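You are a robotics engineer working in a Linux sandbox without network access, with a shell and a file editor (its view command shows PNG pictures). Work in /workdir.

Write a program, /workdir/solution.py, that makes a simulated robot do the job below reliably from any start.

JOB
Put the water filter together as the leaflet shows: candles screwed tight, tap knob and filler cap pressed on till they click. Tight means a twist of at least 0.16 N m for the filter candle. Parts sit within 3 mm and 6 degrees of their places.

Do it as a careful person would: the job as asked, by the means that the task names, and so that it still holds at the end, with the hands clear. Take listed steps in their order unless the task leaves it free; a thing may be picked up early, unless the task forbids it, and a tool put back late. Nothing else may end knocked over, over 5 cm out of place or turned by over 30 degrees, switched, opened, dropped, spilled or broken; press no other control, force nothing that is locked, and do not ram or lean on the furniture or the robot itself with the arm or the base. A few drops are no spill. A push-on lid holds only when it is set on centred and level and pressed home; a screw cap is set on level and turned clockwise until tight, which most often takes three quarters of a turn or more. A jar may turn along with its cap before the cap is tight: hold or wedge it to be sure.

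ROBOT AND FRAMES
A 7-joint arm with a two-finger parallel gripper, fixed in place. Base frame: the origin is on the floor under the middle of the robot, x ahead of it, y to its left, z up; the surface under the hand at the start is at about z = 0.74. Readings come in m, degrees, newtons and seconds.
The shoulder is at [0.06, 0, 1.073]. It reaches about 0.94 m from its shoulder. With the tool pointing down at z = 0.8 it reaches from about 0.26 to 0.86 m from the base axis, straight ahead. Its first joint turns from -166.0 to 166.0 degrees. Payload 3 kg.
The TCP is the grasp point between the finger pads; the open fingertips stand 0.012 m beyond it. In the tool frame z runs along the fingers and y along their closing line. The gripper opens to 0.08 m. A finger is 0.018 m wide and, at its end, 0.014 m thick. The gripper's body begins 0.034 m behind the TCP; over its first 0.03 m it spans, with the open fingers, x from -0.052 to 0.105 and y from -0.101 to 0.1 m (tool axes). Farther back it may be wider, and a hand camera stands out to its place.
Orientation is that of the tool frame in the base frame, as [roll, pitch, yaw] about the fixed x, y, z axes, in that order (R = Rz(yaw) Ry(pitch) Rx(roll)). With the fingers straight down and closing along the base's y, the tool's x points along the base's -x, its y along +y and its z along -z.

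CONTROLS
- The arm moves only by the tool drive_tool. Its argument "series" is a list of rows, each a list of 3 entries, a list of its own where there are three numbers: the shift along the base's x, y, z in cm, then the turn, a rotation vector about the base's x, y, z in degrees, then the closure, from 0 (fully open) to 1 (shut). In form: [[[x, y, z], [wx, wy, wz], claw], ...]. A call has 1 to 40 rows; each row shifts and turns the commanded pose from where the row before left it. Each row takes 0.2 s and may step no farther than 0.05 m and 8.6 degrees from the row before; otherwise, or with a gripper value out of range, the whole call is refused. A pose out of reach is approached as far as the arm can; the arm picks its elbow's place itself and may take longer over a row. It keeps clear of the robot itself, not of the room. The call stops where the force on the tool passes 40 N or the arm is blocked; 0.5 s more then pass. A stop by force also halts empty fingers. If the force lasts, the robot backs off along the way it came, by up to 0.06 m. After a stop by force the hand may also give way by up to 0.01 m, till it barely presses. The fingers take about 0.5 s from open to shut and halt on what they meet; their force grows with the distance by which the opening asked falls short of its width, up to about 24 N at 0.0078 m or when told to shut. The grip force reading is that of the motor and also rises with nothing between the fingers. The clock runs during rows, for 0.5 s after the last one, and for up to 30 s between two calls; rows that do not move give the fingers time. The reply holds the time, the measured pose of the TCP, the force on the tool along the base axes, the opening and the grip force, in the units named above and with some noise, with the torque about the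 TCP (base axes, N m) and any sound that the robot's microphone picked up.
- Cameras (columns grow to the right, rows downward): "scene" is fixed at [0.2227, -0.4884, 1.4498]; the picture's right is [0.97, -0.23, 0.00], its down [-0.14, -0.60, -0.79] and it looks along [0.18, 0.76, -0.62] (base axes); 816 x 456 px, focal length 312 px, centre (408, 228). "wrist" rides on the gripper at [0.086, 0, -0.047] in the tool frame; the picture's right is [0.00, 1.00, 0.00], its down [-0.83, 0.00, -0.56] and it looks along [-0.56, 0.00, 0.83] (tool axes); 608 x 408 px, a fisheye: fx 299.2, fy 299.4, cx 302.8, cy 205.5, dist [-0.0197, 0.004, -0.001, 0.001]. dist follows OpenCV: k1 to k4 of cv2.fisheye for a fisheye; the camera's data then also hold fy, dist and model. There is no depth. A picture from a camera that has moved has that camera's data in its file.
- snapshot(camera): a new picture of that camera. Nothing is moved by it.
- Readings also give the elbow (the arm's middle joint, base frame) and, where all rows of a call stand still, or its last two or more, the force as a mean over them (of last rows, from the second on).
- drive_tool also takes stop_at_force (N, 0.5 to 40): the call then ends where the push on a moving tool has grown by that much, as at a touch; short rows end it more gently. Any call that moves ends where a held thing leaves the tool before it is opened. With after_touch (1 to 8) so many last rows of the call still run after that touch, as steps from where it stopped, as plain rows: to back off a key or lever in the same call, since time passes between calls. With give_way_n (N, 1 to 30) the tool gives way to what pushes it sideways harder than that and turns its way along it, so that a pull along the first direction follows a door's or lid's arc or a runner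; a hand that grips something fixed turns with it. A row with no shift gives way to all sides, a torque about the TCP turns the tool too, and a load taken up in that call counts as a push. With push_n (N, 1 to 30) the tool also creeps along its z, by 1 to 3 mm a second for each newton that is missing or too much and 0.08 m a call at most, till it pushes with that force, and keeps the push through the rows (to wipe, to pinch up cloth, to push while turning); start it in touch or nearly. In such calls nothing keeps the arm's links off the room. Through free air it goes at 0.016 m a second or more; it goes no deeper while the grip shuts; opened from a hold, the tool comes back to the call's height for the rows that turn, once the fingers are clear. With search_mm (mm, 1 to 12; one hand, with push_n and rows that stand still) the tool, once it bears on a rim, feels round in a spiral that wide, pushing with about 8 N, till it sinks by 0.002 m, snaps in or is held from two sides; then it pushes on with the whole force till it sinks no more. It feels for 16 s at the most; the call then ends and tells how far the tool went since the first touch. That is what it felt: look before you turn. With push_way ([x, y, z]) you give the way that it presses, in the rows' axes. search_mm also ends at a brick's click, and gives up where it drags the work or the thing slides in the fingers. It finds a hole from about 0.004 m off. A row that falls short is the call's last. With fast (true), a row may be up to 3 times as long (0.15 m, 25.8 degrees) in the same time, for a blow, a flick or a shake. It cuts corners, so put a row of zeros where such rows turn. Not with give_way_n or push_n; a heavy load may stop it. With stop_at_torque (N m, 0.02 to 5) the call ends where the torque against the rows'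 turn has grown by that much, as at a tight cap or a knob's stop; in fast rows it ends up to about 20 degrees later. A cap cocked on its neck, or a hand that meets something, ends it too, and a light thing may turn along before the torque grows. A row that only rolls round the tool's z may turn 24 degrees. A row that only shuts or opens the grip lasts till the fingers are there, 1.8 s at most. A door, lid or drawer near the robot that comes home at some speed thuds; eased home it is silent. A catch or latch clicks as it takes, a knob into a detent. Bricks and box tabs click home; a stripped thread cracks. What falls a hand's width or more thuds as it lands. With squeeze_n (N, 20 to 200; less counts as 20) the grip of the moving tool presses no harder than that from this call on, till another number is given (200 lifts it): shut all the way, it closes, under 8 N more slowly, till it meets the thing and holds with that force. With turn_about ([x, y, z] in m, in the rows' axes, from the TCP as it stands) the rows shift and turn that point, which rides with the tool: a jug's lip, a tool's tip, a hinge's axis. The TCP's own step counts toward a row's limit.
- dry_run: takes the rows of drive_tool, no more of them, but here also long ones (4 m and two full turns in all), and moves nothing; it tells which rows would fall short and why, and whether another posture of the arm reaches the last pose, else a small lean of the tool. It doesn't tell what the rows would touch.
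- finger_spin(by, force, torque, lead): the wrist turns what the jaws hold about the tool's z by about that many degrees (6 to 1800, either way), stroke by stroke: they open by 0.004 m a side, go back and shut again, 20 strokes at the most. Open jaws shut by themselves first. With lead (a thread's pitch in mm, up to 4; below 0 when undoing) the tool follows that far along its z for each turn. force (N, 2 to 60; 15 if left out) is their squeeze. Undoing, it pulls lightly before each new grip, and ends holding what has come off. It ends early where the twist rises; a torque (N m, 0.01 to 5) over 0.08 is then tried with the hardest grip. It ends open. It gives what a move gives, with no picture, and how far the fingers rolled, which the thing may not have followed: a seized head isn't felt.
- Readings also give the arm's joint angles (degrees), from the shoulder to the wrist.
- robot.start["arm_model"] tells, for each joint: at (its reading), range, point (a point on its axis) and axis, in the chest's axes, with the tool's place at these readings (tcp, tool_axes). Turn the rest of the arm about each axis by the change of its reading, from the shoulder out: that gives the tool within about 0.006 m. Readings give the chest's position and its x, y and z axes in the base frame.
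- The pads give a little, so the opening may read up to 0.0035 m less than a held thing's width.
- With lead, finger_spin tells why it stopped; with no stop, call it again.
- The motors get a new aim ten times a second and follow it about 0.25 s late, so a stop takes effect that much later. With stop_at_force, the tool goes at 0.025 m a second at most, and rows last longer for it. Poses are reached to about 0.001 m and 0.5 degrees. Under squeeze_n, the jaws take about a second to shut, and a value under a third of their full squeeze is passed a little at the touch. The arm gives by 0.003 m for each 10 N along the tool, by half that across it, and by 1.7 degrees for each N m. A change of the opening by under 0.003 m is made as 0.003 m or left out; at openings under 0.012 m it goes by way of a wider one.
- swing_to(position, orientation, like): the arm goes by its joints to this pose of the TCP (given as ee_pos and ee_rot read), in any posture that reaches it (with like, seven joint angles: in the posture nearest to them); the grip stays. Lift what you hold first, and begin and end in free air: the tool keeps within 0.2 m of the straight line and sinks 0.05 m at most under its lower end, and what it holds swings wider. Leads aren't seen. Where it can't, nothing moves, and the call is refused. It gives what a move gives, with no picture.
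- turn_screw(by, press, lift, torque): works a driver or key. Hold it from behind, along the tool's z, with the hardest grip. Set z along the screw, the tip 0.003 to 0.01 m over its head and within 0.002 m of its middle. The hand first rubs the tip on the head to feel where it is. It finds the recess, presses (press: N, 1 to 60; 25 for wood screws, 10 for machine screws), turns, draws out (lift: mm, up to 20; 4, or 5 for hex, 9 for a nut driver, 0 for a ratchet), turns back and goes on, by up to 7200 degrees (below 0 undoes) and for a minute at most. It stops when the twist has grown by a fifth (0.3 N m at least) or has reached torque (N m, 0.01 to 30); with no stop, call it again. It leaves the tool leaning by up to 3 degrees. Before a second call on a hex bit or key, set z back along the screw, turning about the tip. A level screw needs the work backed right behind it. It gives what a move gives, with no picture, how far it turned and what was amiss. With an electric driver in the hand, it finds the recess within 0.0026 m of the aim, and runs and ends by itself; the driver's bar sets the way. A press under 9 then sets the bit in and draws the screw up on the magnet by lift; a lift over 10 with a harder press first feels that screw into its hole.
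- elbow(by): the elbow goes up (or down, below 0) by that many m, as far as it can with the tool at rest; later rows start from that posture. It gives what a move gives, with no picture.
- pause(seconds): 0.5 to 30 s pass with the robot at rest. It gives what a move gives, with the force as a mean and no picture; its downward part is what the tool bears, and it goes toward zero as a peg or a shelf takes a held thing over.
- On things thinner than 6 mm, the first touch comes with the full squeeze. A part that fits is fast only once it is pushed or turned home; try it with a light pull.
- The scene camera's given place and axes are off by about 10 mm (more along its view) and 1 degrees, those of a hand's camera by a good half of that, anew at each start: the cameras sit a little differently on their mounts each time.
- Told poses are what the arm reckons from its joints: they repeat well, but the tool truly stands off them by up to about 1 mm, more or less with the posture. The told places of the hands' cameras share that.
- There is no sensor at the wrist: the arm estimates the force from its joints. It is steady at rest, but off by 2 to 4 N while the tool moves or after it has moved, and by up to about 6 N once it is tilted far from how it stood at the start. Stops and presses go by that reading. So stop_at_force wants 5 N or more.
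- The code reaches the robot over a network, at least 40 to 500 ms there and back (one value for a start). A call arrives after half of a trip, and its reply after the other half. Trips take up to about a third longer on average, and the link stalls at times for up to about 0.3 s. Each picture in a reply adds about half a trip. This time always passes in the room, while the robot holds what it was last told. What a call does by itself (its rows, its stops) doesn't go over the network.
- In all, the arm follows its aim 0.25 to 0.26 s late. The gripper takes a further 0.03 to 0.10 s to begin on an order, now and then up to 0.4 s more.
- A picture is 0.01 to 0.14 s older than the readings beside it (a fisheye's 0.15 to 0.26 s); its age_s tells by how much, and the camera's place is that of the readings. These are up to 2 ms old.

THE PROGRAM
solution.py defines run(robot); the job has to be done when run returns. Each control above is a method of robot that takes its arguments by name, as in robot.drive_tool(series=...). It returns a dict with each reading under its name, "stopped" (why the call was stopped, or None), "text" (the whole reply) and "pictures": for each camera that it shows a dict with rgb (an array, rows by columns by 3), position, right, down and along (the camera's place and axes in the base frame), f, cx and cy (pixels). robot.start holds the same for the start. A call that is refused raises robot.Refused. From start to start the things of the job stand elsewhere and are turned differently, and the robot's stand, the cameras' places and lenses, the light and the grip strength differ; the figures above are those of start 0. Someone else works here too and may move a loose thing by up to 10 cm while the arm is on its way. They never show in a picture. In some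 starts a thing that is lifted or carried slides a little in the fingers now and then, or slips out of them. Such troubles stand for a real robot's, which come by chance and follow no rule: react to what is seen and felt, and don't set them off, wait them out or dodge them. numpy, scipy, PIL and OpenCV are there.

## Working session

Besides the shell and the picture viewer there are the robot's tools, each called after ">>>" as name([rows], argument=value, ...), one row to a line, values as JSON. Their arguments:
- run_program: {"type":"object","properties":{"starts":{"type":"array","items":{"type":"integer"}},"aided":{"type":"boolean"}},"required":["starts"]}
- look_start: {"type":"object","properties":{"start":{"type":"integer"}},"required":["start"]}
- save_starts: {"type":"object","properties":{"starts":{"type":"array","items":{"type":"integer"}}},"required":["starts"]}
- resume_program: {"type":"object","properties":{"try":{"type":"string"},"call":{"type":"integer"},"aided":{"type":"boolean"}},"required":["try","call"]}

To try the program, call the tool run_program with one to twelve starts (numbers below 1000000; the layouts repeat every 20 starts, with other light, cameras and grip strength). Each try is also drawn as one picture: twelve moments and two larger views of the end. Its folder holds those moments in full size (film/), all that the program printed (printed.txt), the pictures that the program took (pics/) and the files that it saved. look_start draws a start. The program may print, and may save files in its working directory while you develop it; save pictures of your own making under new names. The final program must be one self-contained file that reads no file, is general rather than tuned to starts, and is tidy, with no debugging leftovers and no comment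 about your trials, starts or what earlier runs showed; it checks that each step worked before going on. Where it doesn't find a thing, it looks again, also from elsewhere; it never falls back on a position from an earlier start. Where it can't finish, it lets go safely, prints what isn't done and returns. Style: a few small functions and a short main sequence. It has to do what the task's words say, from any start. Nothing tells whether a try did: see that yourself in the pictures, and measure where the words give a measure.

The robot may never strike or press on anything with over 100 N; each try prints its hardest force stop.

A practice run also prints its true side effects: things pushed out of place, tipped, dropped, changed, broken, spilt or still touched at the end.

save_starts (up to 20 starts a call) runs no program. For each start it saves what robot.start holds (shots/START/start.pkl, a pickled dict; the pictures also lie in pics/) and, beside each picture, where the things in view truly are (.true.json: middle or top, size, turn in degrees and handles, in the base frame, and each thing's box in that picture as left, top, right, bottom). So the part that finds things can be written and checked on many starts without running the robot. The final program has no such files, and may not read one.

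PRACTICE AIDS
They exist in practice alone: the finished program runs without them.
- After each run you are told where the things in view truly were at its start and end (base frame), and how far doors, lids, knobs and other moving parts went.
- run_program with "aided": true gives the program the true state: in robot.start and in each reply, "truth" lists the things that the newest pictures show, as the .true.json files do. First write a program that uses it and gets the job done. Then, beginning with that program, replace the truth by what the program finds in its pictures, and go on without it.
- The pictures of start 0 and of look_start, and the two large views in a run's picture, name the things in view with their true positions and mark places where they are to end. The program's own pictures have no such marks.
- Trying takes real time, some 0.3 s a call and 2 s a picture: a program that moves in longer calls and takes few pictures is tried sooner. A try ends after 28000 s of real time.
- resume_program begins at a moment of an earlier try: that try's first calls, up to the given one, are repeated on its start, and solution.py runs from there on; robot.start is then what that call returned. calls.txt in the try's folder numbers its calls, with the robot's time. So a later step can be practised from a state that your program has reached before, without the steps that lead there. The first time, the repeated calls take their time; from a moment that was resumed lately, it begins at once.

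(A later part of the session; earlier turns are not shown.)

```bash
cd /workdir && wc -l src/*.py dev/debug.py && cat build.sh lg.sh sm.sh && cat src/a_shapes.py src/b_sight.py
```

```text
  233 src/a_shapes.py
  298 src/b_sight.py
  128 src/c_arm.py
  179 src/d_plan.py
  391 src/e_job.py
   23 src/f_main.py
   76 dev/debug.py
 1328 total
#!/bin/bash
# ./build.sh        final program;   ./build.sh dev "cfg lines"   with the development harness
cd /workdir; cat src/*.py > solution.py
if [ "$1" = dev ]; then cat dev/debug.py >> solution.py; echo -e "$2" > dev/cfg.py; fi
python3 -m py_compile solution.py; rm -rf __pycache__
#!/bin/bash
# lg.sh run width from to
f=$(ls -d /workdir/runs/$1* | head -1)
awk -v a=${3:-0} -v b=${4:-9999} '/^#[0-9]+/{n=substr($1,2)+0} n>=a&&n<=b' $f/log.txt | grep -v "snapshot$\|\. others" | sed "s/ T \[[^]]*\]//; s/drive_tool//; s/'stop_at_force'/saf/; s/ q \[[^]]*\]//; s/ rows [0-9]*//; s/  */ /g; s/\[ /[/g; s/ \]/]/g; s/stopped in row//; s/out of reach, approached as far as the arm can/OOR/" | cut -c1-${2:-250}
#!/bin/bash
# sm.sh run... : the unusual events of tries
for r in "$@"; do for f in /workdir/runs/$r*; do echo "-- $(basename $f) $(grep -c '\. in \[' $f/log.txt) ins"
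awk '/^#[0-9]+/{n=$1} /=== checkpoint/{k=$3} /MISHAP|\. gone|\. load [12]|passed|left the tool|blocked|FAILED|heard: (th|cr)/{print "k" k, n, $0}' $f/log.txt | sed "s/ T \[[^]]*\]//; s/drive_tool//; s/'stop_at_force'/saf/; s/ q \[[^]]*\]//; s/ rows [0-9]*//; s/  */ /g; s/\[ /[/g; s/ \]/]/g; s/ up \[[^]]*\]//; s/ yaw [-0-9.]*//" | cut -c1-${W:-130} | head -${N:-12}
done; done
"""Assembles the water filter in the leaflet's order, guided by the wrist camera and by touch."""
import contextlib
import itertools
import re

import cv2
import numpy as np
from numpy.linalg import inv, norm
from scipy.linalg import block_diag
from scipy.spatial.distance import cdist
from scipy.spatial.transform import Rotation

MM = 0.001
X, Y, Z = np.eye(3)


class Trouble(Exception):
    """A step that can't be finished."""


# ---------------------------------------------------------------- frames

def pose(place=(0, 0, 0), turn=(0, 0, 0)):
    """A 4x4 frame from a place and a rotation vector in degrees."""
    frame = np.eye(4)
    frame[:3, :3] = Rotation.from_rotvec(np.array(turn, float), degrees=True).as_matrix()
    frame[:3, 3] = place
    return frame


def shift(x=0, y=0, z=0):
    """A shift given in mm."""
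    return pose(np.array([x, y, z]) * MM)


def spin(axis, degrees):
    return pose(turn=axis * degrees)


def nudged(frame, move=(0, 0, 0), turn=(0, 0, 0)):
    """The frame shifted, and turned about its own origin, along the base's axes."""
    result = pose(turn=turn) @ frame
    result[:3, 3] = frame[:3, 3] + move
    return result


def carry(frame, points):
    return points @ frame[:3, :3].T + frame[:3, 3]


def unit(vectors):
    return vectors / (norm(vectors, axis=-1, keepdims=True) + 1e-12)


def turn_between(a, b):
    return Rotation.from_matrix(b[:3, :3] @ a[:3, :3].T).as_rotvec(degrees=True)


def bearing(vector):
    return np.degrees(np.arctan2(vector[1], vector[0]))


def tilt(frame):
    return np.degrees(np.arccos(np.clip(frame[2, 2], -1, 1)))


def ramp(value, low, high):
    return np.clip((value - low) / (high - low), 0, 1)


# ---------------------------------------------------------------- shapes of the parts

def beyond(points, core):
    """Signed distance of points from a box of half sizes `core`."""
    d = np.abs(points) - core
    return norm(np.maximum(d, 0), axis=-1) + np.minimum(d.max(-1), 0)


class Shell:
    """A profile of (r, z) corners in mm, swept round a rectangle of half sizes `core`."""
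    CELL = 0.25 * MM

    def __init__(self, profile, core=(0, 0), frame=np.eye(4), clear=False):
        self.profile, self.core = np.array(profile) * MM, np.array(core) * MM
        self.frame, self.clear = frame, clear
        self.origin = self.profile.min(0) - MM
        cells = np.int32((self.profile - self.origin) / self.CELL)
        self.section = cv2.fillPoly(np.zeros(cells.max(0)[::-1] + 5, np.uint8), [cells], 1)
        wide = self.core + self.profile[:, 0].max()
        self.box = np.array([[*-wide, self.profile[:, 1].min()], [*wide, self.profile[:, 1].max()]])
        self.edges = self.sample_edges()

    def outline(self, r):
        """Points round the outline at offset r, and their outward directions."""
        points, outs = [], []
        arc = max(round(r * np.pi / 2 / (3 * MM)), 0 if self.core.any() else 5)
        for k, sign in enumerate(([1, 1], [-1, 1], [-1, -1], [1, -1])):
            corner = (self.core + min(r, 0)) * sign
            angles = (k + (np.arange(arc) + 0.5) / max(arc, 1)) * np.pi / 2
            count = round(2 * abs(corner[k % 2]) / (3 * MM))
            along = np.outer((np.arange(count) + 0.5) / max(count, 1), -2 * corner * np.eye(2)[k % 2])
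            out = np.r_[np.c_[np.cos(angles), np.sin(angles)], np.tile(sign * np.eye(2)[1 - k % 2], (count, 1))]
            points.append(corner + np.r_[np.zeros((arc, 2)), along] + max(r, 0) * out)
            outs.append(out)
        return np.vstack(points), np.vstack(outs)

    def sample_edges(self):
        """For each sample of a crease or possible contour: point, tangent and both face normals."""
        def lifted(out, rz):
            return np.c_[out * rz[0], np.full(len(out), rz[1])]
        ends = np.roll(self.profile, -1, 0)
        steps = unit(ends - self.profile)
        normals = np.c_[steps[:, 1], -steps[:, 0]]
        rows = []
        for k, (start, end) in enumerate(zip(self.profile, ends)):
            if start[0] > 0.2 * MM - self.core.min():
                points, out = self.outline(start[0])
                rows.append([lifted(points, (1, start[1])), lifted(out[:, ::-1] * [-1, 1], (1, 0)),
                             lifted(out, normals[k - 1]), lifted(out, normals[k])])
            count = round(abs(end[1] - start[1]) / (3 * MM))
            if normals[k, 0] > 0.5 and min(start[0], end[0]) >= 0:
                angles = np.radians(np.arange(5, 360, 10))
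                out, left, right = (np.c_[np.cos(angles + d), np.sin(angles + d)] for d in np.radians([0, -5, 5]))
                for share in (np.arange(count) + 0.5) / max(count, 1):
                    rows.append([lifted(out, start + share * (end - start)) + lifted(self.core * np.sign(out), (1, 0)),
                                 lifted(out, steps[k]), lifted(left, normals[k]), lifted(right, normals[k])])
        edges = np.concatenate([np.stack(row, 1) for row in rows]) @ self.frame[:3, :3].T
        edges[:, 0] += self.frame[:3, 3]
        return edges

    def skin(self):
        """Points all over the surface."""
        rounds = [np.linspace(start, end, int(norm(end - start) / (8 * MM)) + 1, endpoint=False)
                  for start, end in zip(self.profile, np.roll(self.profile, -1, 0))]
        outlines = [(self.outline(r)[0], z) for r, z in np.vstack(rounds)]
        return carry(self.frame, np.vstack([np.c_[points, np.full(len(points), z)] for points, z in outlines]))

    def hides(self, points, eye):
        """Which of the points (in the part's frame) this shell hides from the eye."""
        points, eye = carry(inv(self.frame), points), carry(inv(self.frame), eye)
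        rays, enter, leave = crossing(self.box, points, eye)
        hidden = leave > enter
        if hidden.any():
            enter, leave = enter[hidden, None], leave[hidden, None]
            depth = enter + (leave - enter) * np.linspace(0, 1, int((leave - enter).max() / (1.5 * MM)) + 3)
            path = points[hidden, None] + rays[hidden, None] * depth[..., None]
            cells = (np.stack([beyond(path[..., :2], self.core), path[..., 2]], -1) - self.origin) / self.CELL
            cells = np.clip(cells.astype(int), 0, np.array(self.section.shape[::-1]) - 1)
            hidden[hidden] = self.section[cells[..., 1], cells[..., 0]].any(1)
        return hidden


def crossing(box, points, eye):
    """The rays from the points to the eye, and where along them they enter and leave the box."""
    rays = unit(eye - points) + 1e-9
    depths = (box[:, None] - points) / rays
    return rays, np.maximum(depths.min(0).max(1), 0.5 * MM), np.minimum(depths.max(0).min(1), norm(eye - points, axis=1))


class Kind:
    """A sort of part: its shells, and the face (z, inner r, outer r, colour) by which it's first noticed."""

    def __init__(self, name, face, shells, period=0):
        self.name, self.shells, self.period = name, shells, period
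        self.face, self.colour = np.array(face[:3]) * MM, face[3]
        self.edges = np.concatenate([shell.edges for shell in shells])
        self.cloud = np.vstack([shell.skin() for shell in shells])
        self.box = np.array([self.cloud.min(0), self.cloud.max(0)])


def ring(inner, outer, low, high):
    return [(inner, low), (outer, low), (outer, high), (inner, high)]


TANK = (90, 40)
STUDS = (-60, 0, 60)
STAND = Kind("stand", (91, -6, 3, "white"), [
    Shell([(-55, 4), (2.8, 4), (2.8, 90.7), (-6.1, 90.7), (-6.1, 83.5), (-55, 83.5)], (105, 55)),
    Shell([(-36, 4), (2.9, 4), (2.9, 12.8), (-6.3, 12.8), (-6.3, 7), (-36, 7)], (47, 35.3), shift(y=-97.2))], 360)
DISH = Kind("drip dish", (14, -10, 6.4, "blue"), [
    Shell([(-21.4, 0), (4, 0), (6.4, 3), (6.4, 14), (4, 14), (4, 4), (2, 2), (-21.4, 2)], (33.4, 21.4))], 180)
GRID = Kind("drip grid", (19, -10, 4.6, "grey"), [
    Shell([(-19.5, 0), (4.6, 0), (4.6, 19), (1.6, 19), (1.6, 18.9), (-19.5, 18.9)], (31.5, 19.5))], 180)
LOWER = Kind("lower tank", (100, 5, 8, "white"), [
    Shell(ring(4.8, 8.2, 92, 100), TANK),
    Shell([(-40, 0), (7.2, 0), (8, 92), (5, 92), (4.2, 3), (-40, 3)], TANK, clear=True),
    Shell(ring(24.9, 27, 3, 13)),
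    Shell([(0, 5), (6.3, 5), (11, 16), (11, 38), (3.9, 38), (3.9, 46), (3.2, 47.5), (0, 47.5)], frame=shift(y=-97)),
    Shell([(0, 0), (12.8, 0), (12.8, 4.3), (8, 4.3), (8, 40), (0, 40)], frame=shift(0, -48, 25) @ spin(X, 90))], 360)
UPPER = Kind("upper tank", (76, 5, 8, "blue"), [
    Shell(ring(5.1, 8.1, 16.2, 76), TANK),
    Shell([(-40, 0), (4.2, 0), (4.2, 12), (10.7, 12), (10.7, 16.2), (1.4, 16.2), (1.4, 3), (-40, 3)], TANK),
    *(Shell([(0, 3), (6, 3), (6, 21.5), (4.8, 23.5), (0, 23.5)], frame=shift(x)) for x in STUDS)], 180)
COVER = Kind("cover", (32, -12, 0, "white"), [
    Shell([(-43.8, 11), (0, 11), (0, 32), (-43.8, 32)], (93.8, 43.8)),
    Shell([(0, 0), (4, 0), (4, 8), (10.3, 8), (10.3, 11), (0, 11)], TANK),
    Shell(ring(24.4, 28, 32, 44.2))], 180)
CARTRIDGE = Kind("mineral cartridge", (52, 10, 22, "white"), [
    Shell([(0, 0), (20.5, 0), (22, 2), (22, 52), (18, 56), (7, 56), (8, 74), (6, 77), (0, 77)])])
CANDLE = Kind("filter candle", (74, 0, 12, "blue"), [
    Shell([(0, 0), (19.6, 0), (19.6, 14), (19, 14), (19, 54), (16, 58), (12.3, 58), (12.3, 74), (0, 74)])])
WASHER = Kind("sealing washer", (8, 6.6, 15.6, "red"), [Shell(ring(6.6, 15.6, 0, 8))])
KNOB = Kind("tap knob", (18, 0, 12, "blue"), [Shell([(0, 0), (12.6, 0), (12.6, 16.3), (11, 18), (0, 18)])])
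SIEVE = Kind("filler sieve", (31, 24, 28, "green"), [
    Shell([(0, 0), (20.4, 0), (23.7, 20.2), (28, 20.2), (28, 31.1), (24, 31.1), (24, 23.2), (20.4, 23.2), (18.2, 3.5), (0, 3.5)])])
CAP = Kind("filler cap", (10, 15, 28, "blue"), [
    Shell([(0, 0), (22, 0), (23.7, 8), (28, 8), (28, 10.2), (9, 13.2), (11, 27.1), (9, 29.2), (0, 29.2)])])
PARTS = [UPPER, LOWER, COVER, DISH, SIEVE, CAP, GRID, CARTRIDGE, *[CANDLE] * 3, *[WASHER] * 3, KNOB]


def hand_boxes(opening):
    """The hand as boxes (lowest and highest corner) in the tool frame: four for the fingers, then the body."""
    w = opening / MM / 2
    boxes = [[(-10.5, w, -10), (10.5, w + 15.5, 12)], [(-10.5, -w - 15.5, -10), (10.5, -w, 12)],
             [(-10.5, w + 3, -40), (10.5, w + 26.5, -10)], [(-10.5, -w - 26.5, -40), (10.5, -w - 3, -10)],
             [(-21, -101, -50), (21, 101, -34)], [(-31, -104, -130), (31, 104, -48)],
             [(-52, -19, -90), (-31, 19, -47)], [(74, -15, -90), (108, 15, -48)],
             [(31, -8, -110), (80, 8, -68)], [(-50, -50, -280), (50, 50, -105)]]
    return np.array(boxes) * MM


class Thing:
    """One part and where it's believed to be."""

    def __init__(self, kind, frame):
        self.kind, self.frame, self.aside = kind, frame, False

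    @property
    def place(self):
        return self.frame[:3, 3]

    def cloud(self):
        return carry(self.frame, self.kind.cloud)


# ---------------------------------------------------------------- pictures

def camera_frame(picture):
    frame = pose(picture["position"])
    frame[:3, :3] = Rotation.from_matrix(np.array([picture[k] for k in ("right", "down", "along")]).T).as_matrix()
    return frame


def lookup(image, pixels):
    flat = np.ascontiguousarray(pixels, np.float32).reshape(len(pixels), -1, 2)
    return cv2.remap(image, flat, None, cv2.INTER_LINEAR).reshape(pixels.shape[:-1] + image.shape[2:])


def edge_field(image):
    """Per pixel, a vector at twice the angle of the colour gradient; its length nears 1 on a clear edge."""
    gx, gy = cv2.Sobel(image, -1, 1, 0, scale=1 / 8), cv2.Sobel(image, -1, 0, 1, scale=1 / 8)
    field = np.dstack([(gx * gx - gy * gy).sum(2), 2 * (gx * gy).sum(2)])
    return field / ((gx * gx + gy * gy).sum(2) + (0.035 * (image.mean(2) + 25)) ** 2)[..., None]


def doubled(normals):
    return np.stack([normals[..., 0] ** 2 - normals[..., 1] ** 2, 2 * normals[..., 0] * normals[..., 1]], -1)


def colour_maps(image):
    red, green, blue = np.moveaxis(np.log(image + 8), 2, 0)
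    light = image.mean(2) / np.percentile(image.mean(2), 99)
    plain = ramp(red - blue, 0.2, 0.08) * ramp(blue - red, 0.55, 0.4) * ramp(green - red, 0.4, 0.28)
    return {"blue": ramp(blue - red, 0.3, 0.5) * ramp(blue - green, 0.1, 0.22), "red": ramp(red - green, 0.5, 0.7),
            "green": ramp(green - red, 0.2, 0.4) * ramp(green - blue, 0.05, 0.2),
            "white": plain * ramp(light, 0.35, 0.6), "grey": plain * ramp(light, 0.65, 0.5)}


class Camera:
    """Where the wrist camera sits on the tool: as told, and as calibrated."""

    def __init__(self, tool, picture):
        self.told = inv(tool) @ camera_frame(picture)
        self.mount = self.told.copy()


class View:
    """A wrist picture, with the tool's pose when it was taken."""

    def __init__(self, camera, picture, reading):
        self.camera, self.lens, self.opening = camera, picture, reading["opening"]
        self.tool = camera_frame(picture) @ inv(camera.told)
        self.tool[:3, 3] = reading["ee_pos"]
        self.image = cv2.GaussianBlur(picture["rgb"].astype(np.float32), (0, 0), 0.7)
        self.field, self.colours = edge_field(self.image), colour_maps(self.image)

    @property
    def frame(self):
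        return self.tool @ self.camera.mount

    def project(self, points):
        x, y, z = np.moveaxis(carry(inv(self.frame), points), -1, 0)
        radius = np.hypot(x, y) + 1e-12
        angle = np.minimum(np.arctan2(radius, z), 1.5)
        scale = angle * np.polyval([*self.lens["dist"][::-1], 1], angle * angle) / radius
        return np.stack([self.lens["f"] * scale * x + self.lens["cx"], self.lens["fy"] * scale * y + self.lens["cy"]], -1)

    def shows(self, points):
        """Which points lie within the lens's circle and the picture, and not behind the hand."""
        pixels = self.project(points)
        seen = (pixels > 5).all(1) & (pixels < np.array(self.image.shape[1::-1]) - 6).all(1)
        seen &= norm(pixels - [self.lens["cx"], self.lens["cy"]], axis=1) < 0.985 * self.lens["f"]
        local = carry(inv(self.tool), points)
        for box in hand_boxes(self.opening)[:5] + np.array([[-MM], [MM]]):
            _, enter, leave = crossing(box, local, self.camera.mount[:3, 3])
            seen &= leave <= enter
        return seen

    def edges_of(self, thing, others):
        """The thing's edge samples that this picture should show."""
        eye = carry(inv(thing.frame), self.frame[:3, 3])
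        points, _, left, right = np.moveaxis(thing.kind.edges, 1, 0)
        front = [((eye - points) * side).sum(1) > 0 for side in (left, right)]
        edges = thing.kind.edges[(front[0] != front[1]) | front[0] & ((left * right).sum(1) < 0.9)]
        points = carry(thing.frame, edges[:, 0] + 0.6 * MM * unit(edges[:, 2] + edges[:, 3]))
        seen = self.shows(points)
        for cover in [thing, *(other for other in others if other is not thing)]:
            back = inv(cover.frame)
            for shell in cover.kind.shells:
                if seen.any() and not shell.clear:
                    seen[seen] = ~shell.hides(carry(back, points[seen]), carry(back, self.frame[:3, 3]))
        return edges[seen]

    def trace(self, frame, edges):
        """Points, their pixels, the edges' normals there, and how a point's shift moves it along that normal."""
        points, tangents = carry(frame, edges[:, 0]), edges[:, 1] @ frame[:3, :3].T
        pixels = self.project(points)
        normals = unit(self.project(points + 1e-4 * tangents) - pixels)[:, ::-1] * [-1, 1]
        across = unit(np.cross(points - self.frame[:3, 3], tangents))
        gain = ((self.project(points + 1e-4 * across) - pixels) * normals).sum(1) / 1e-4
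        return points, pixels, normals, across * gain[:, None]

    def nearest_edges(self, pixels, normals, reach):
        """How far along each normal the picture's edge lies, and how clear that edge is."""
        steps = np.arange(-reach - 1, reach + 1.1, 0.5)
        lines = pixels[:, None] + normals[:, None] * steps[:, None]
        colours = sum(lookup(self.image, lines + side * normals[:, None, ::-1] * [-1, 1]) for side in (-1, 0, 1)) / 3
        slope = norm(colours[:, 2:] - colours[:, :-2], axis=2)
        before, middle, after = slope[:, :-2], slope[:, 1:-1], slope[:, 2:]
        merit = np.sqrt(middle) * (middle >= before) * (middle > after) * np.exp(-(steps[2:-2] / reach) ** 2)
        best = np.arange(len(pixels)), merit.argmax(1)
        bend = np.minimum(before[best] - 2 * middle[best] + after[best], -1e-6)
        offsets = steps[2:-2][best[1]] + np.clip(0.25 * (before[best] - after[best]) / bend, -0.25, 0.25)
        return offsets, ramp(middle[best] / (colours[:, 2:-2][best].mean(1) + 20), 0.03, 0.11) * (merit[best] > 0)


# ---------------------------------------------------------------- fitting shapes to pictures

ON_BENCH = np.array([20, 20, 0.01, 0.01, 0.01, 20])
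MOUNT_DOUBT = np.array([5, 5, 5, 0.6, 0.6, 0.6])
STEP = np.array([MM] * 3 + [np.pi / 180] * 3)


def stiffness(thing, doubt, about):
    """How strongly a fit holds the thing where it is, if it may move by `doubt` (mm and degrees) in the frame `about`."""
    motion = block_diag(about[:3, :3].T, about[:3, :3].T)
    motion[:3, 3:] = about[:3, :3].T @ np.cross(np.eye(3), about[:3, 3] - thing.place).T * STEP[3] / MM
    own_axis = np.r_[0, 0, 0, thing.frame[:3, 2]] * (0 if thing.kind.period else 1e3)
    return motion.T / doubt ** 2 @ motion + np.outer(own_axis, own_axis)


def fit(things, views, others, doubt, reaches=(4, 3, 2, 1.5), about=None, calibrate=False):
    """Moves the things until their edges match. With `calibrate`, the camera's mount and the bench's height are fitted too."""
    size = 6 * len(things)
    prior = block_diag(*(stiffness(thing, doubt, pose(thing.place) if about is None else about) for thing in things),
                       np.diag(np.r_[MOUNT_DOUBT, 10] ** -2 * (1 if calibrate else 1e8)))
    moved = np.zeros(size + 7)
    seen = [[view.edges_of(thing, others) for view in views] for thing in things]
    for reach in reaches:
        blocks = [edge_equations(thing, view, edges, reach, 6 * k, size)
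                  for k, thing in enumerate(things) for view, edges in zip(views, seen[k]) if len(edges)]
        if not blocks:
            return
        rows, offsets, clarity = (np.concatenate(part) for part in zip(*blocks))
        step = np.zeros(size + 7)
        for _ in range(6):
            weights = 0.3 * clarity / (1 + ((offsets - rows @ step) / (0.3 * reach)) ** 2)
            step = np.linalg.solve(rows.T @ (rows * weights[:, None]) + prior, rows.T @ (weights * offsets) - prior @ moved)
        moved += step
        for k, thing in enumerate(things):
            thing.frame = nudged(thing.frame, (step[6 * k:6 * k + 3] + step[-1] * Z) * MM, step[6 * k + 3:6 * k + 6])
        if calibrate:
            views[0].camera.mount = views[0].camera.mount @ pose(step[size:size + 3] * MM, step[size + 3:size + 6])


def edge_equations(thing, view, edges, reach, column, size):
    points, pixels, normals, gain = view.trace(thing.frame, edges)
    rows = np.zeros((len(edges), size + 7))
    rows[:, column:column + 6] = np.c_[gain, np.cross(points - thing.place, gain)] * STEP
    axes = view.frame[:3, :3]
    rows[:, size:size + 6] = -np.c_[gain @ axes, np.cross(points - view.frame[:3, 3], gain) @ axes] * STEP
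    rows[:, -1] = gain[:, 2] * MM
    return (rows, *view.nearest_edges(pixels, normals, reach))


def best_of(thing, views, others, frames):
    """Puts the thing at that one of the frames where its edges meet the most edges in the pictures."""
    frames, merit = np.array(frames), np.zeros(len(frames))
    for view in views:
        edges = view.edges_of(thing, others)
        if len(edges):
            thinned = edges[::len(edges) // 200 + 1]
            normals = view.trace(thing.frame, thinned)[2]
            pixels = view.project(thinned[:, 0] @ frames[:, :3, :3].transpose(0, 2, 1) + frames[:, None, :3, 3])
            merit += len(edges) * (lookup(view.field, pixels) * doubled(normals)).sum(2).mean(1)
    thing.frame = frames[merit.argmax()]


def around(frame, moves=(), turns=(), pivot=None):
    """All frames got by shifts (axis, span in mm, step) and turns (axis, span in degrees, step) about the pivot."""
    def sums(spans):
        ranges = [np.outer(np.arange(-(span // step), span // step + 1) * step, axis) for axis, span, step in spans]
        return np.array([sum(choice, np.zeros(3)) for choice in itertools.product(*ranges)])
    centre = pose(frame[:3, 3] if pivot is None else pivot)
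    turned = np.array([centre @ pose(turn=turn) @ inv(centre) @ frame for turn in sums(turns)])
    frames = np.tile(turned, (len(sums(moves)), 1, 1))
    frames[:, :3, 3] += np.repeat(sums(moves), len(turned), 0) * MM
    return frames


def face_points(kind, share):
    z, inner, outer = kind.face
    points, out = kind.shells[0].outline(inner + share * (outer - inner))
    return np.c_[points, np.full(len(points), z)], out


def match(thing, views, others):
    """0 to 1: how well the thing's edges and colour show in the pictures, where it's believed to be."""
    hits, tints = [], []
    for view in views:
        edges = view.edges_of(thing, others)
        if len(edges):
            _, pixels, normals, _ = view.trace(thing.frame, edges)
            offsets, clarity = view.nearest_edges(pixels, normals, 2)
            along = ramp((lookup(view.field, pixels) * doubled(normals)).sum(1), 0.1, 0.4)
            hits.extend(along * (clarity > 0) * ramp(np.abs(offsets), 1.5, 0.8))
        points = carry(thing.frame, face_points(thing.kind, 0.5)[0])
        if len(edges) > 20 and view.shows(points).any():
            tints.extend(lookup(view.colours[thing.kind.colour], view.project(points[view.shows(points)])))
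    return np.mean(hits) * ramp(np.mean(tints or [1]), 0, 0.35) if len(hits) > 20 else 0.0


def drift(thing, view, frame):
    """By how many pixels the thing's edges stand off from where they'd be at that frame."""
    points = thing.kind.edges[:, 0]
    return norm(view.project(carry(thing.frame, points)) - view.project(carry(frame, points)), axis=1).mean()


def uncovered(thing, view, others):
    """The share of the thing's edges that the other things don't hide."""
    return len(view.edges_of(thing, others)) / (len(view.edges_of(thing, [])) + 1)


def in_view(thing, views, others):
    """Whether one of the pictures should show most of the thing, and from near by."""
    points = carry(thing.frame, face_points(thing.kind, 0.5)[0])
    return any(view.shows(points).mean() > 0.7 and norm(thing.place - view.frame[:3, 3]) < 0.35
               and uncovered(thing, view, others) > 0.7 for view in views)


def settle(thing, views, others, span=6):
    """Fits a thing that stands level within `span` mm of where it's believed to be; returns the match."""
    turns = [(Z, 6, 1.5)] if thing.kind.period else []
    best_of(thing, views, others, around(thing.frame, [(X, span, 1.5), (Y, span, 1.5)], turns))
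    fit([thing], views, others, ON_BENCH)
    return match(thing, views, others)


# ---------------------------------------------------------------- finding parts on the bench

def plan_view(views, area, cell, z, colour):
    """Colour and edge maps of the level z, fused from the pictures, over an area (frame, width, depth)."""
    frame, width, depth = area
    x, y = np.meshgrid(np.arange(-width / 2, width / 2, cell), np.arange(-depth / 2, depth / 2, cell))
    points = carry(frame, np.dstack([x, y, np.full_like(x, z)]))
    total, count = 0, 0
    for view in views:
        pixels, coarse = view.project(points), points[::4, ::4]
        seen = view.shows(coarse.reshape(-1, 3)).reshape(coarse.shape[:2]).astype(np.uint8)
        seen = cv2.resize(cv2.erode(seen, np.ones((3, 3))), x.shape[::-1])
        weight = (seen / norm(points - view.frame[:3, 3], axis=2) ** 2)[..., None]
        layers = np.dstack([lookup(view.colours[colour], pixels), edge_field(lookup(view.image, pixels))])
        total, count = total + weight * layers, count + weight
    return points, np.float32(total / (count + 1))


def candidates(kind, views, area, cell, count):
    """The frames where the kind's face shows best."""
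    points, layers = plan_view(views, area, cell, kind.face[0], kind.colour)
    (rim, out), face = face_points(kind, 1), np.vstack([face_points(kind, share)[0] for share in (0.3, 0.5, 0.7)])
    half = int(norm(rim[:, :2], axis=1).max() / cell) + 2

    def response(layer, turn, spots, weights):
        kernel = np.zeros((2 * half + 1,) * 2, np.float32)
        cells = np.round(carry(turn, spots) / cell).astype(int) + half
        np.add.at(kernel, (cells[:, 1], cells[:, 0]), weights / len(spots))
        return cv2.filter2D(layers[..., layer], -1, cv2.GaussianBlur(kernel, (3, 3), 0.7), borderType=cv2.BORDER_CONSTANT)

    turns, merit = [spin(Z, yaw) for yaw in (range(-90, 90, 3) if kind.period else [0])], []
    for turn in turns:
        angles = doubled(out @ turn[:2, :2].T)
        edge = response(1, turn, rim, angles[:, 0]) + response(2, turn, rim, angles[:, 1])
        merit.append(np.maximum(edge, 0) * np.minimum(response(0, turn, face, 1), 0.6))
    best, turn_at = np.max(merit, 0), np.argmax(merit, 0)
    for _ in range(count):
        row, column = np.unravel_index(best.argmax(), best.shape)
        if best[row, column] < 0.02:
            return
        frame = area[0] @ turns[turn_at[row, column]]
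        frame[:3, 3] = points[row, column] - kind.face[0] * Z
        yield frame
        cv2.circle(best, (int(column), int(row)), int(0.012 / cell), 0, -1)


def overlaps(a, b):
    def enters(thing, other):
        shell = other.kind.shells[0]
        return beyond(carry(inv(other.frame), thing.cloud())[:, :2], shell.core).min() < shell.profile[:, 0].max() - 6 * MM
    return norm((a.place - b.place)[:2]) < 0.01 or enters(a, b) or enters(b, a)


def find(kind, views, area, others, cell=2 * MM):
    """The best match for one more thing of this kind on the bench, and how good that is."""
    best, best_match = None, 0
    things = (Thing(kind, frame) for frame in candidates(kind, views, area, cell, 20))
    free = (thing for thing in things if not any(overlaps(thing, other) for other in others))
    for thing in itertools.islice(free, 4):
        found = settle(thing, views, others)
        if found > best_match and any(uncovered(thing, view, others) > 0.55 for view in views):
            best, best_match = thing, found
    return best, best_match
```

```bash
cd /workdir && cat src/c_arm.py src/d_plan.py
```

```text
# ---------------------------------------------------------------- the arm

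SHOULDER = np.array([0.06, 0, 1.073])
STRETCH = 0.711
STROKE = 0.08


def facing(place, heading, lean=0):
    """A tool pose, fingers down, whose camera looks towards `heading`; `lean` tips the fingers that way."""
    return pose(place) @ spin(Z, heading) @ spin(Y, 180 - lean)


def wrist_turn(tool):
    """The tool's heading from straight outward, counted the way the last joint gets there."""
    return (bearing(-tool[:3, 0]) - bearing(tool[:3, 3] - SHOULDER) + 135) % 360 - 135


def wrist_frame(tool):
    """The wrist's frame with the elbow up: x runs to the tool's axis, y along the housing that stands out sideways."""
    frame, flange = tool @ spin(X, 180), tool[:3, 3] - 0.207 * tool[:3, 2]
    return pose(flange - tool[:3, 3]) @ frame @ spin(Z, bearing((flange - SHOULDER) @ frame[:3, :3])) @ shift(-88)


def stretch(tool):
    return norm(wrist_frame(tool)[:3, 3] - SHOULDER)


def reachable(tool):
    return stretch(tool) <= STRETCH and -90 < wrist_turn(tool) < 180


def within_reach(tool):
    while stretch(tool) > STRETCH:
        tool = nudged(tool, 2 * MM * unit((SHOULDER - tool[:3, 3]) * [1, 1, 0]))
    return tool


def leg(start, goal, speed):
    """Poses from start to goal, eased at both ends, a row apart."""
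    move = goal[:3, 3] - start[:3, 3]
    swing = (bearing(goal[:3, 3] - SHOULDER) - bearing(start[:3, 3] - SHOULDER) + 180) % 360 - 180
    swing += wrist_turn(goal) - wrist_turn(start)
    tip = turn_between(start, spin(Z, -swing) @ goal)
    count = int(np.ceil(max(norm(move) / (0.2 * speed), (abs(swing) + norm(tip)) / 7.5, 0.01)))
    pace = np.minimum(np.minimum(np.arange(count + 2) + 1, np.arange(count + 2)[::-1] + 1), 2.0) if count > 1 else np.ones(1)
    shares = np.cumsum(pace) / pace.sum()
    return [nudged(nudged(start, move * s, tip * s), turn=Z * swing * s) for s in shares]


class Arm:
    """Keeps the commanded pose and the latest readings, and turns poses into rows."""

    def __init__(self, robot):
        self.robot, self.reading, self.closure, self.clicked = robot, robot.start, 0.0, False
        self.aim = self.tool

    @property
    def tool(self):
        frame = pose(self.reading["ee_pos"])
        frame[:3, :3] = Rotation.from_euler("xyz", self.reading["ee_rot"], degrees=True).as_matrix()
        return frame

    @property
    def opening(self):
        return self.reading["opening"]

    @property
    def holds(self):
        """Whether something keeps the fingers wider than they were told to be."""
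        return self.opening > STROKE * (1 - self.closure) + 0.5 * MM

    def follow(self, poses, **options):
        """Drives through the poses; tells why it was stopped, or None."""
        for first in range(0, len(poses), 40):
            chain = [self.aim, *poses[first:first + 40]]
            series = [[((b - a)[:3, 3] * 100).tolist(), turn_between(a, b).tolist(), self.closure]
                      for a, b in zip(chain, chain[1:])]
            self.reading = self.robot.drive_tool(series=series, **options)
            self.aim = chain[-1]
            self.clicked |= bool(re.search("snap|click", str(self.reading.get("heard"))))
            if self.reading["stopped"]:
                way = unit((chain[-1] - chain[0])[:3, 3])
                aim = nudged(chain[-1], way * (way @ (self.tool - chain[-1])[:3, 3]))
                self.aim = aim if norm((aim - self.tool)[:3]) < 0.02 and norm((aim - self.tool)[:3, 3]) < 3 * MM else self.tool
                break
        return self.reading["stopped"]

    def move(self, *goals, speed=0.2, **options):
        poses = [step for a, b in zip([self.aim, *goals], goals) for step in leg(a, b, speed)]
        return self.follow(poses + poses[-1:] * 2, **options)

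    def rise(self, height, speed=0.1):
        return self.move(within_reach(nudged(self.aim, Z * height)), speed=speed)

    def creep(self, goal, force=6, share=1.0, lift=0.0):
        """Goes slowly, by the way of `lift` above it, a share of the way from the measured pose to the goal; stops at a touch."""
        aim = nudged(self.aim, share * (goal - self.tool)[:3, 3], share * turn_between(self.tool, goal))
        return self.move(nudged(aim, Z * lift), aim, speed=0.025, stop_at_force=force)

    def align(self, goal, tolerance):
        """Comes down to the goal, and again from just above for as long as the joints' friction leaves it too far off."""
        stopped = self.creep(goal)
        for _ in range(6):
            if stopped or norm((goal - self.tool)[:3, 3] * [1, 1, 0.6]) < tolerance:
                break
            stopped = self.creep(goal, share=0.7, lift=0.008)
        return stopped

    def jaws(self, opening):
        self.closure = 1 - min(opening / STROKE, 1)
        return self.follow([self.aim] * 3)

    def grasp(self, opening):
        for _ in range(3):
            if not self.jaws(opening):
                break
            self.jaws(self.opening + 0.008)

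    def take(self, reading):
        self.reading = reading
        self.aim = self.tool

    def raise_elbow(self):
        if abs(self.reading["joint angles"][2]) > 27:
            self.robot.elbow(by=0.2)
            self.follow([self.aim] * 3)


# ---------------------------------------------------------------- the leaflet's steps, and how each part is held

class Grip:
    """A way to hold a part, by where the fingertips go in its frame (mm) and the width between them.
    With `roll` the hand comes in leaning sideways, for reach, and the part tips to follow as the fingers shut."""

    def __init__(self, tip, heading, lean, roll, spare, width, squeeze, cost):
        self.tool = facing(np.array(tip) * MM, heading, lean) @ shift(z=-12)
        self.entry = nudged(self.tool, turn=X * roll)
        self.width, self.squeeze, self.opening = width * MM, squeeze * MM, min((width + 2 * spare) * MM, STROKE)
        self.lean, self.cost = lean, cost + (abs(lean) + roll) / 10 + 4 / spare


def grips(tips, width, headings=range(0, 360, 10), leans=(0, -8, 8, -16, 16, 24, 32), rolls=[0], spares=(10, 5), squeeze=0, cost=0):
    return [Grip(*choice, width, squeeze, cost) for choice in itertools.product(tips, headings, leans, rolls, spares)]


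GRIPS = {
    DISH: grips([(x, y, 7) for x in (-38.6, 38.6) for y in (-6, -9)], 2.4, [90], (6, 9, 12), spares=[6], cost=1)
    + grips([(0, 0, 4)], 56, (0, 180)),
    GRID: grips([(0, y, 14) for y in (-6, -9, -12)], 72, (90, 270), (0, 3, 6, 9, 12), spares=[4]) + grips([(0, 0, 8)], 48, (0, 180)),
    LOWER: grips([(0, -46.6, 72)], 3, (0, 180), (0, -8, 8), spares=[12]),
    UPPER: grips([(0, -46.6, 50)], 3, (0, 180), (0, -8, 8, -16, 16), (0, 6, 12, 18, 24), [14]),
    KNOB: grips([(0, 0, 8)], 25), CARTRIDGE: grips([(0, 0, 61)], 15), WASHER: grips([(0, 0, 5)], 31.2, squeeze=29.3),
    CANDLE: grips([(0, 0, 61)], 24.6), COVER: grips([(0, 0, 35)], 56), SIEVE: grips([(0, 0, 23)], 56), CAP: grips([(0, 0, 16)], 21)}
ASLANT = (33, 147, 213, 327)  # the headings that leave the fingers room to open inside the upper tank
LEANS = {kind: 32 for kind in GRIPS} | {WASHER: 0, CANDLE: 0, KNOB: 16, CAP: 16}


class Step:
    """A part, the part that takes it and its seat there. It engages `depth` mm above the seat, is brought to `drop` mm
    above it, and counts as in where it comes to rest less than `short` mm above that."""

    def __init__(self, kind, base, seat, depth, short, drop=0):
        self.kind, self.base, self.seat = kind, base, seat
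        self.above, self.short, self.drop = (depth - drop + 2) * MM, short * MM, drop * MM


STEPS = [Step(DISH, STAND, shift(0, -97.2, 7), 6, 3.5), Step(GRID, DISH, shift(z=3.5), 11, 4),
         Step(LOWER, STAND, shift(z=84), 8, 3), Step(KNOB, LOWER, shift(0, -97, 38), 10, 3, drop=2.5),
         Step(CARTRIDGE, LOWER, shift(z=3.7), 10, 4), Step(UPPER, LOWER, shift(z=88), 12, 4),
         *(Step(WASHER, UPPER, shift(x, 0, 4), 22.5, 3, drop=23.5) for x in STUDS),
         *(Step(CANDLE, UPPER, shift(x, 0, 12), 12, 8.5) for x in STUDS),
         Step(COVER, UPPER, shift(z=68.5), 8, 3.5), Step(SIEVE, COVER, shift(z=24), 20, 4),
         Step(CAP, SIEVE, shift(z=23.7), 8, 5)]


# ---------------------------------------------------------------- room for the hand

HAND_ENDS = np.array([(0, -104, -60), (0, 104, -60), (108, 0, -60), (-52, 0, -60)]) * MM
WRIST_BALLS = np.array([(shift(88) @ spin(Z, swing) @ shift(-88, y))[:3, 3] for swing in (-16, 6) for y in (0, 40, 80)])
SIGHT_LINE = np.linspace((86, 0, -47), (36, 0, -8), 12) * MM
BODY = hand_boxes(0)[4:]


class Room:
    """The things near the hand's way, and the outline of the area that's known to hold nothing else."""

    def __init__(self, things, outline, *frames):
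        points, places = np.vstack([thing.cloud() for thing in things]), np.array(frames)[:, :3, 3]
        near = (points > places.min(0) - [0.25, 0.25, 0.1]).all(1) & (points < places.max(0) + [0.25, 0.25, 1]).all(1)
        self.points, self.outline = points[near], outline

    def clearance(self, tool, boxes):
        """The gap, up to 30 mm, between the things and the wrist or these boxes of the tool frame."""
        balls = carry(wrist_frame(tool), WRIST_BALLS)
        gap = cdist(self.points[self.points[:, 2] > balls[:, 2].min() - 0.086], balls).min(initial=0.086) - 0.056
        local = carry(inv(tool), self.points)
        local = local[((local > boxes.min((0, 1)) - gap) & (local < boxes.max((0, 1)) + gap)).all(1)]
        for low, high in boxes:
            gap = beyond(local - (low + high) / 2, (high - low) / 2).min(initial=gap) if gap > 0 else gap
        return gap

    def cost(self, tool, boxes):
        """How awkward this pose of the hand is; infinite where it can't be taken."""
        if not reachable(tool):
            return np.inf
        gap = self.clearance(tool, boxes)
        if gap < 2 * MM:
            return np.inf
        outside = max(-cv2.pointPolygonTest(self.outline, corner[:2].tolist(), True) for corner in carry(tool, HAND_ENDS))
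        blind = cdist(self.points, carry(tool, SIGHT_LINE)).min(initial=1) < 5 * MM
        return 12 * MM / gap + 3 * blind + (max(outside, 0) / 0.04) ** 2 + ((wrist_turn(tool) - 45) / 150) ** 2

    def best_release(self, kind, tool, seat):
        """The least awkward pose that brings a part to the seat, if `tool` is the hand's pose on it; and its cost."""
        headings = np.array(ASLANT if kind is WASHER else range(0, 360, 10))
        tools = [seat @ spin(Z, yaw) @ tool for yaw in ([0] if kind.period else headings - bearing(-tool[:3, 0]))]
        costs = [self.cost(nudged(tool, Z * 0.002), BODY) for tool in tools]
        return tools[np.argmin(costs)], min(costs)


class Bench:
    """The parts that are built in and those that are still loose."""

    def __init__(self, built, loose):
        self.built, self.loose = built, loose
        points = np.vstack([thing.cloud() for thing in self.things])
        self.area = cv2.convexHull(np.float32(points[:, :2]))
        self.outline = cv2.convexHull(np.float32(np.vstack([points, SHOULDER])[:, :2]))

    @property
    def things(self):
        return self.built + self.loose

    def base(self, step):
        return next(thing for thing in self.built if thing.kind is step.base)

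    def move_filter(self, frame):
        change = frame @ inv(self.built[0].frame)
        for thing in self.built:
            thing.frame = change @ thing.frame

    def room(self, absent, *frames):
        return Room([thing for thing in self.things if thing not in absent], self.outline, *frames)

    def best_grip(self, thing, seat, lean=90, absent=()):
        """The least awkward grip that can be taken where the thing is and let go at the seat, with its cost."""
        here, there = self.room([thing, *absent], thing.frame), self.room([thing, *absent], seat)
        best, least, releases = None, 20, {}
        for grip in sorted((grip for grip in GRIPS[thing.kind] if abs(grip.lean) <= lean), key=lambda grip: grip.cost):
            key = grip if thing.kind.period else grip.lean
            if key not in releases and grip.cost < least:
                releases[key] = there.best_release(thing.kind, grip.tool, seat)[1]
            if grip.cost + releases.get(key, np.inf) < least:
                cost = grip.cost + releases[key] + here.cost(thing.frame @ grip.entry, hand_boxes(grip.opening))
                if cost < least:
                    best, least = grip, cost
        return best, least

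    def free_spot(self, thing, shun):
        """A frame on the bench, within easy reach and away from the place `shun`, with the most room for the thing."""
        stand, (*half, height) = self.built[0].frame, thing.kind.box[1]
        points = carry(inv(stand), np.vstack([other.cloud()[::5] for other in self.things if other is not thing]))
        berth = 0.4 * np.maximum(points[:, 2], height)

        def openness(spot):
            place, gaps = carry(stand, spot), beyond(points[:, :2] - spot[:2], half)
            margins = [gaps.min() - 0.01, cv2.pointPolygonTest(self.area, place[:2].tolist(), True) - half[1] + 0.01,
                       norm((place - shun)[:2]) - 0.11, 0.74 - norm((place - SHOULDER)[:2]),
                       beyond(spot[:2] + [0, 0.135], np.add(half, [0.145, 0.08])) if height > 0.045 else 1]
            return (gaps - berth).min() if min(margins) > 0 else min(margins) - 1
        spots = (np.array([x, y, 0]) * MM for x in range(-300, 450, 15) for y in range(-240, 150, 15))
        spot = max(spots, key=openness)
        return stand @ pose(spot) if openness(spot) > -1 else thing.frame

    def shut_in(self, step):
        """The loose parts that would be hard to get at beside the filter, once this step has made it taller."""
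        filter_then = [*self.built, Thing(step.kind, self.base(step).frame @ step.seat)]
        for thing in self.loose if step.kind in (LOWER, UPPER) else []:
            room, lean = Room(filter_then, self.outline, thing.frame), LEANS[thing.kind] if step.kind is UPPER else 90
            tools = (thing.frame @ grip.entry for grip in GRIPS[thing.kind] if abs(grip.lean) <= lean)
            if thing.kind is not step.kind and not any(reachable(tool) and room.clearance(tool, BODY) > 8 * MM for tool in tools):
                yield thing

    def clearing_move(self, thing, seat):
        """Thing, grip and spot for setting the thing aside, or else the neighbour that most bars it from the seat."""
        near = sorted(self.loose, key=lambda other: norm(other.place - thing.place))[1:5]
        for other in [thing, *sorted(near, key=lambda other: self.best_grip(thing, seat, absent=[other])[1])[:2]]:
            spot = self.free_spot(other, thing.place)
            grip, cost = self.best_grip(other, spot)
            if cost < 8 and spot is not other.frame and not other.aside:
                return other, grip, spot

    def next_move(self, step):
        """The thing to take next, the grip, and a spot to set it aside on (None where it goes to its seat)."""
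        seat = nudged(self.base(step).frame @ step.seat, Z * step.drop)
        wanted = [(thing, *self.best_grip(thing, seat, LEANS[step.kind])) for thing in self.loose if thing.kind is step.kind]
        thing, grip, cost = min(wanted, key=lambda choice: choice[2])
        cramped = [(other, self.free_spot(other, other.place)) for other in self.shut_in(step) if not other.aside]
        for other, goal in cramped + ([(thing, seat)] if cost > (19 if thing.aside else 9.5) else []):
            move = self.clearing_move(other, goal)
            if move:
                return move
        if not grip:
            raise Trouble(f"the hand has no room to take the {step.kind.name}")
        return thing, grip, None
```

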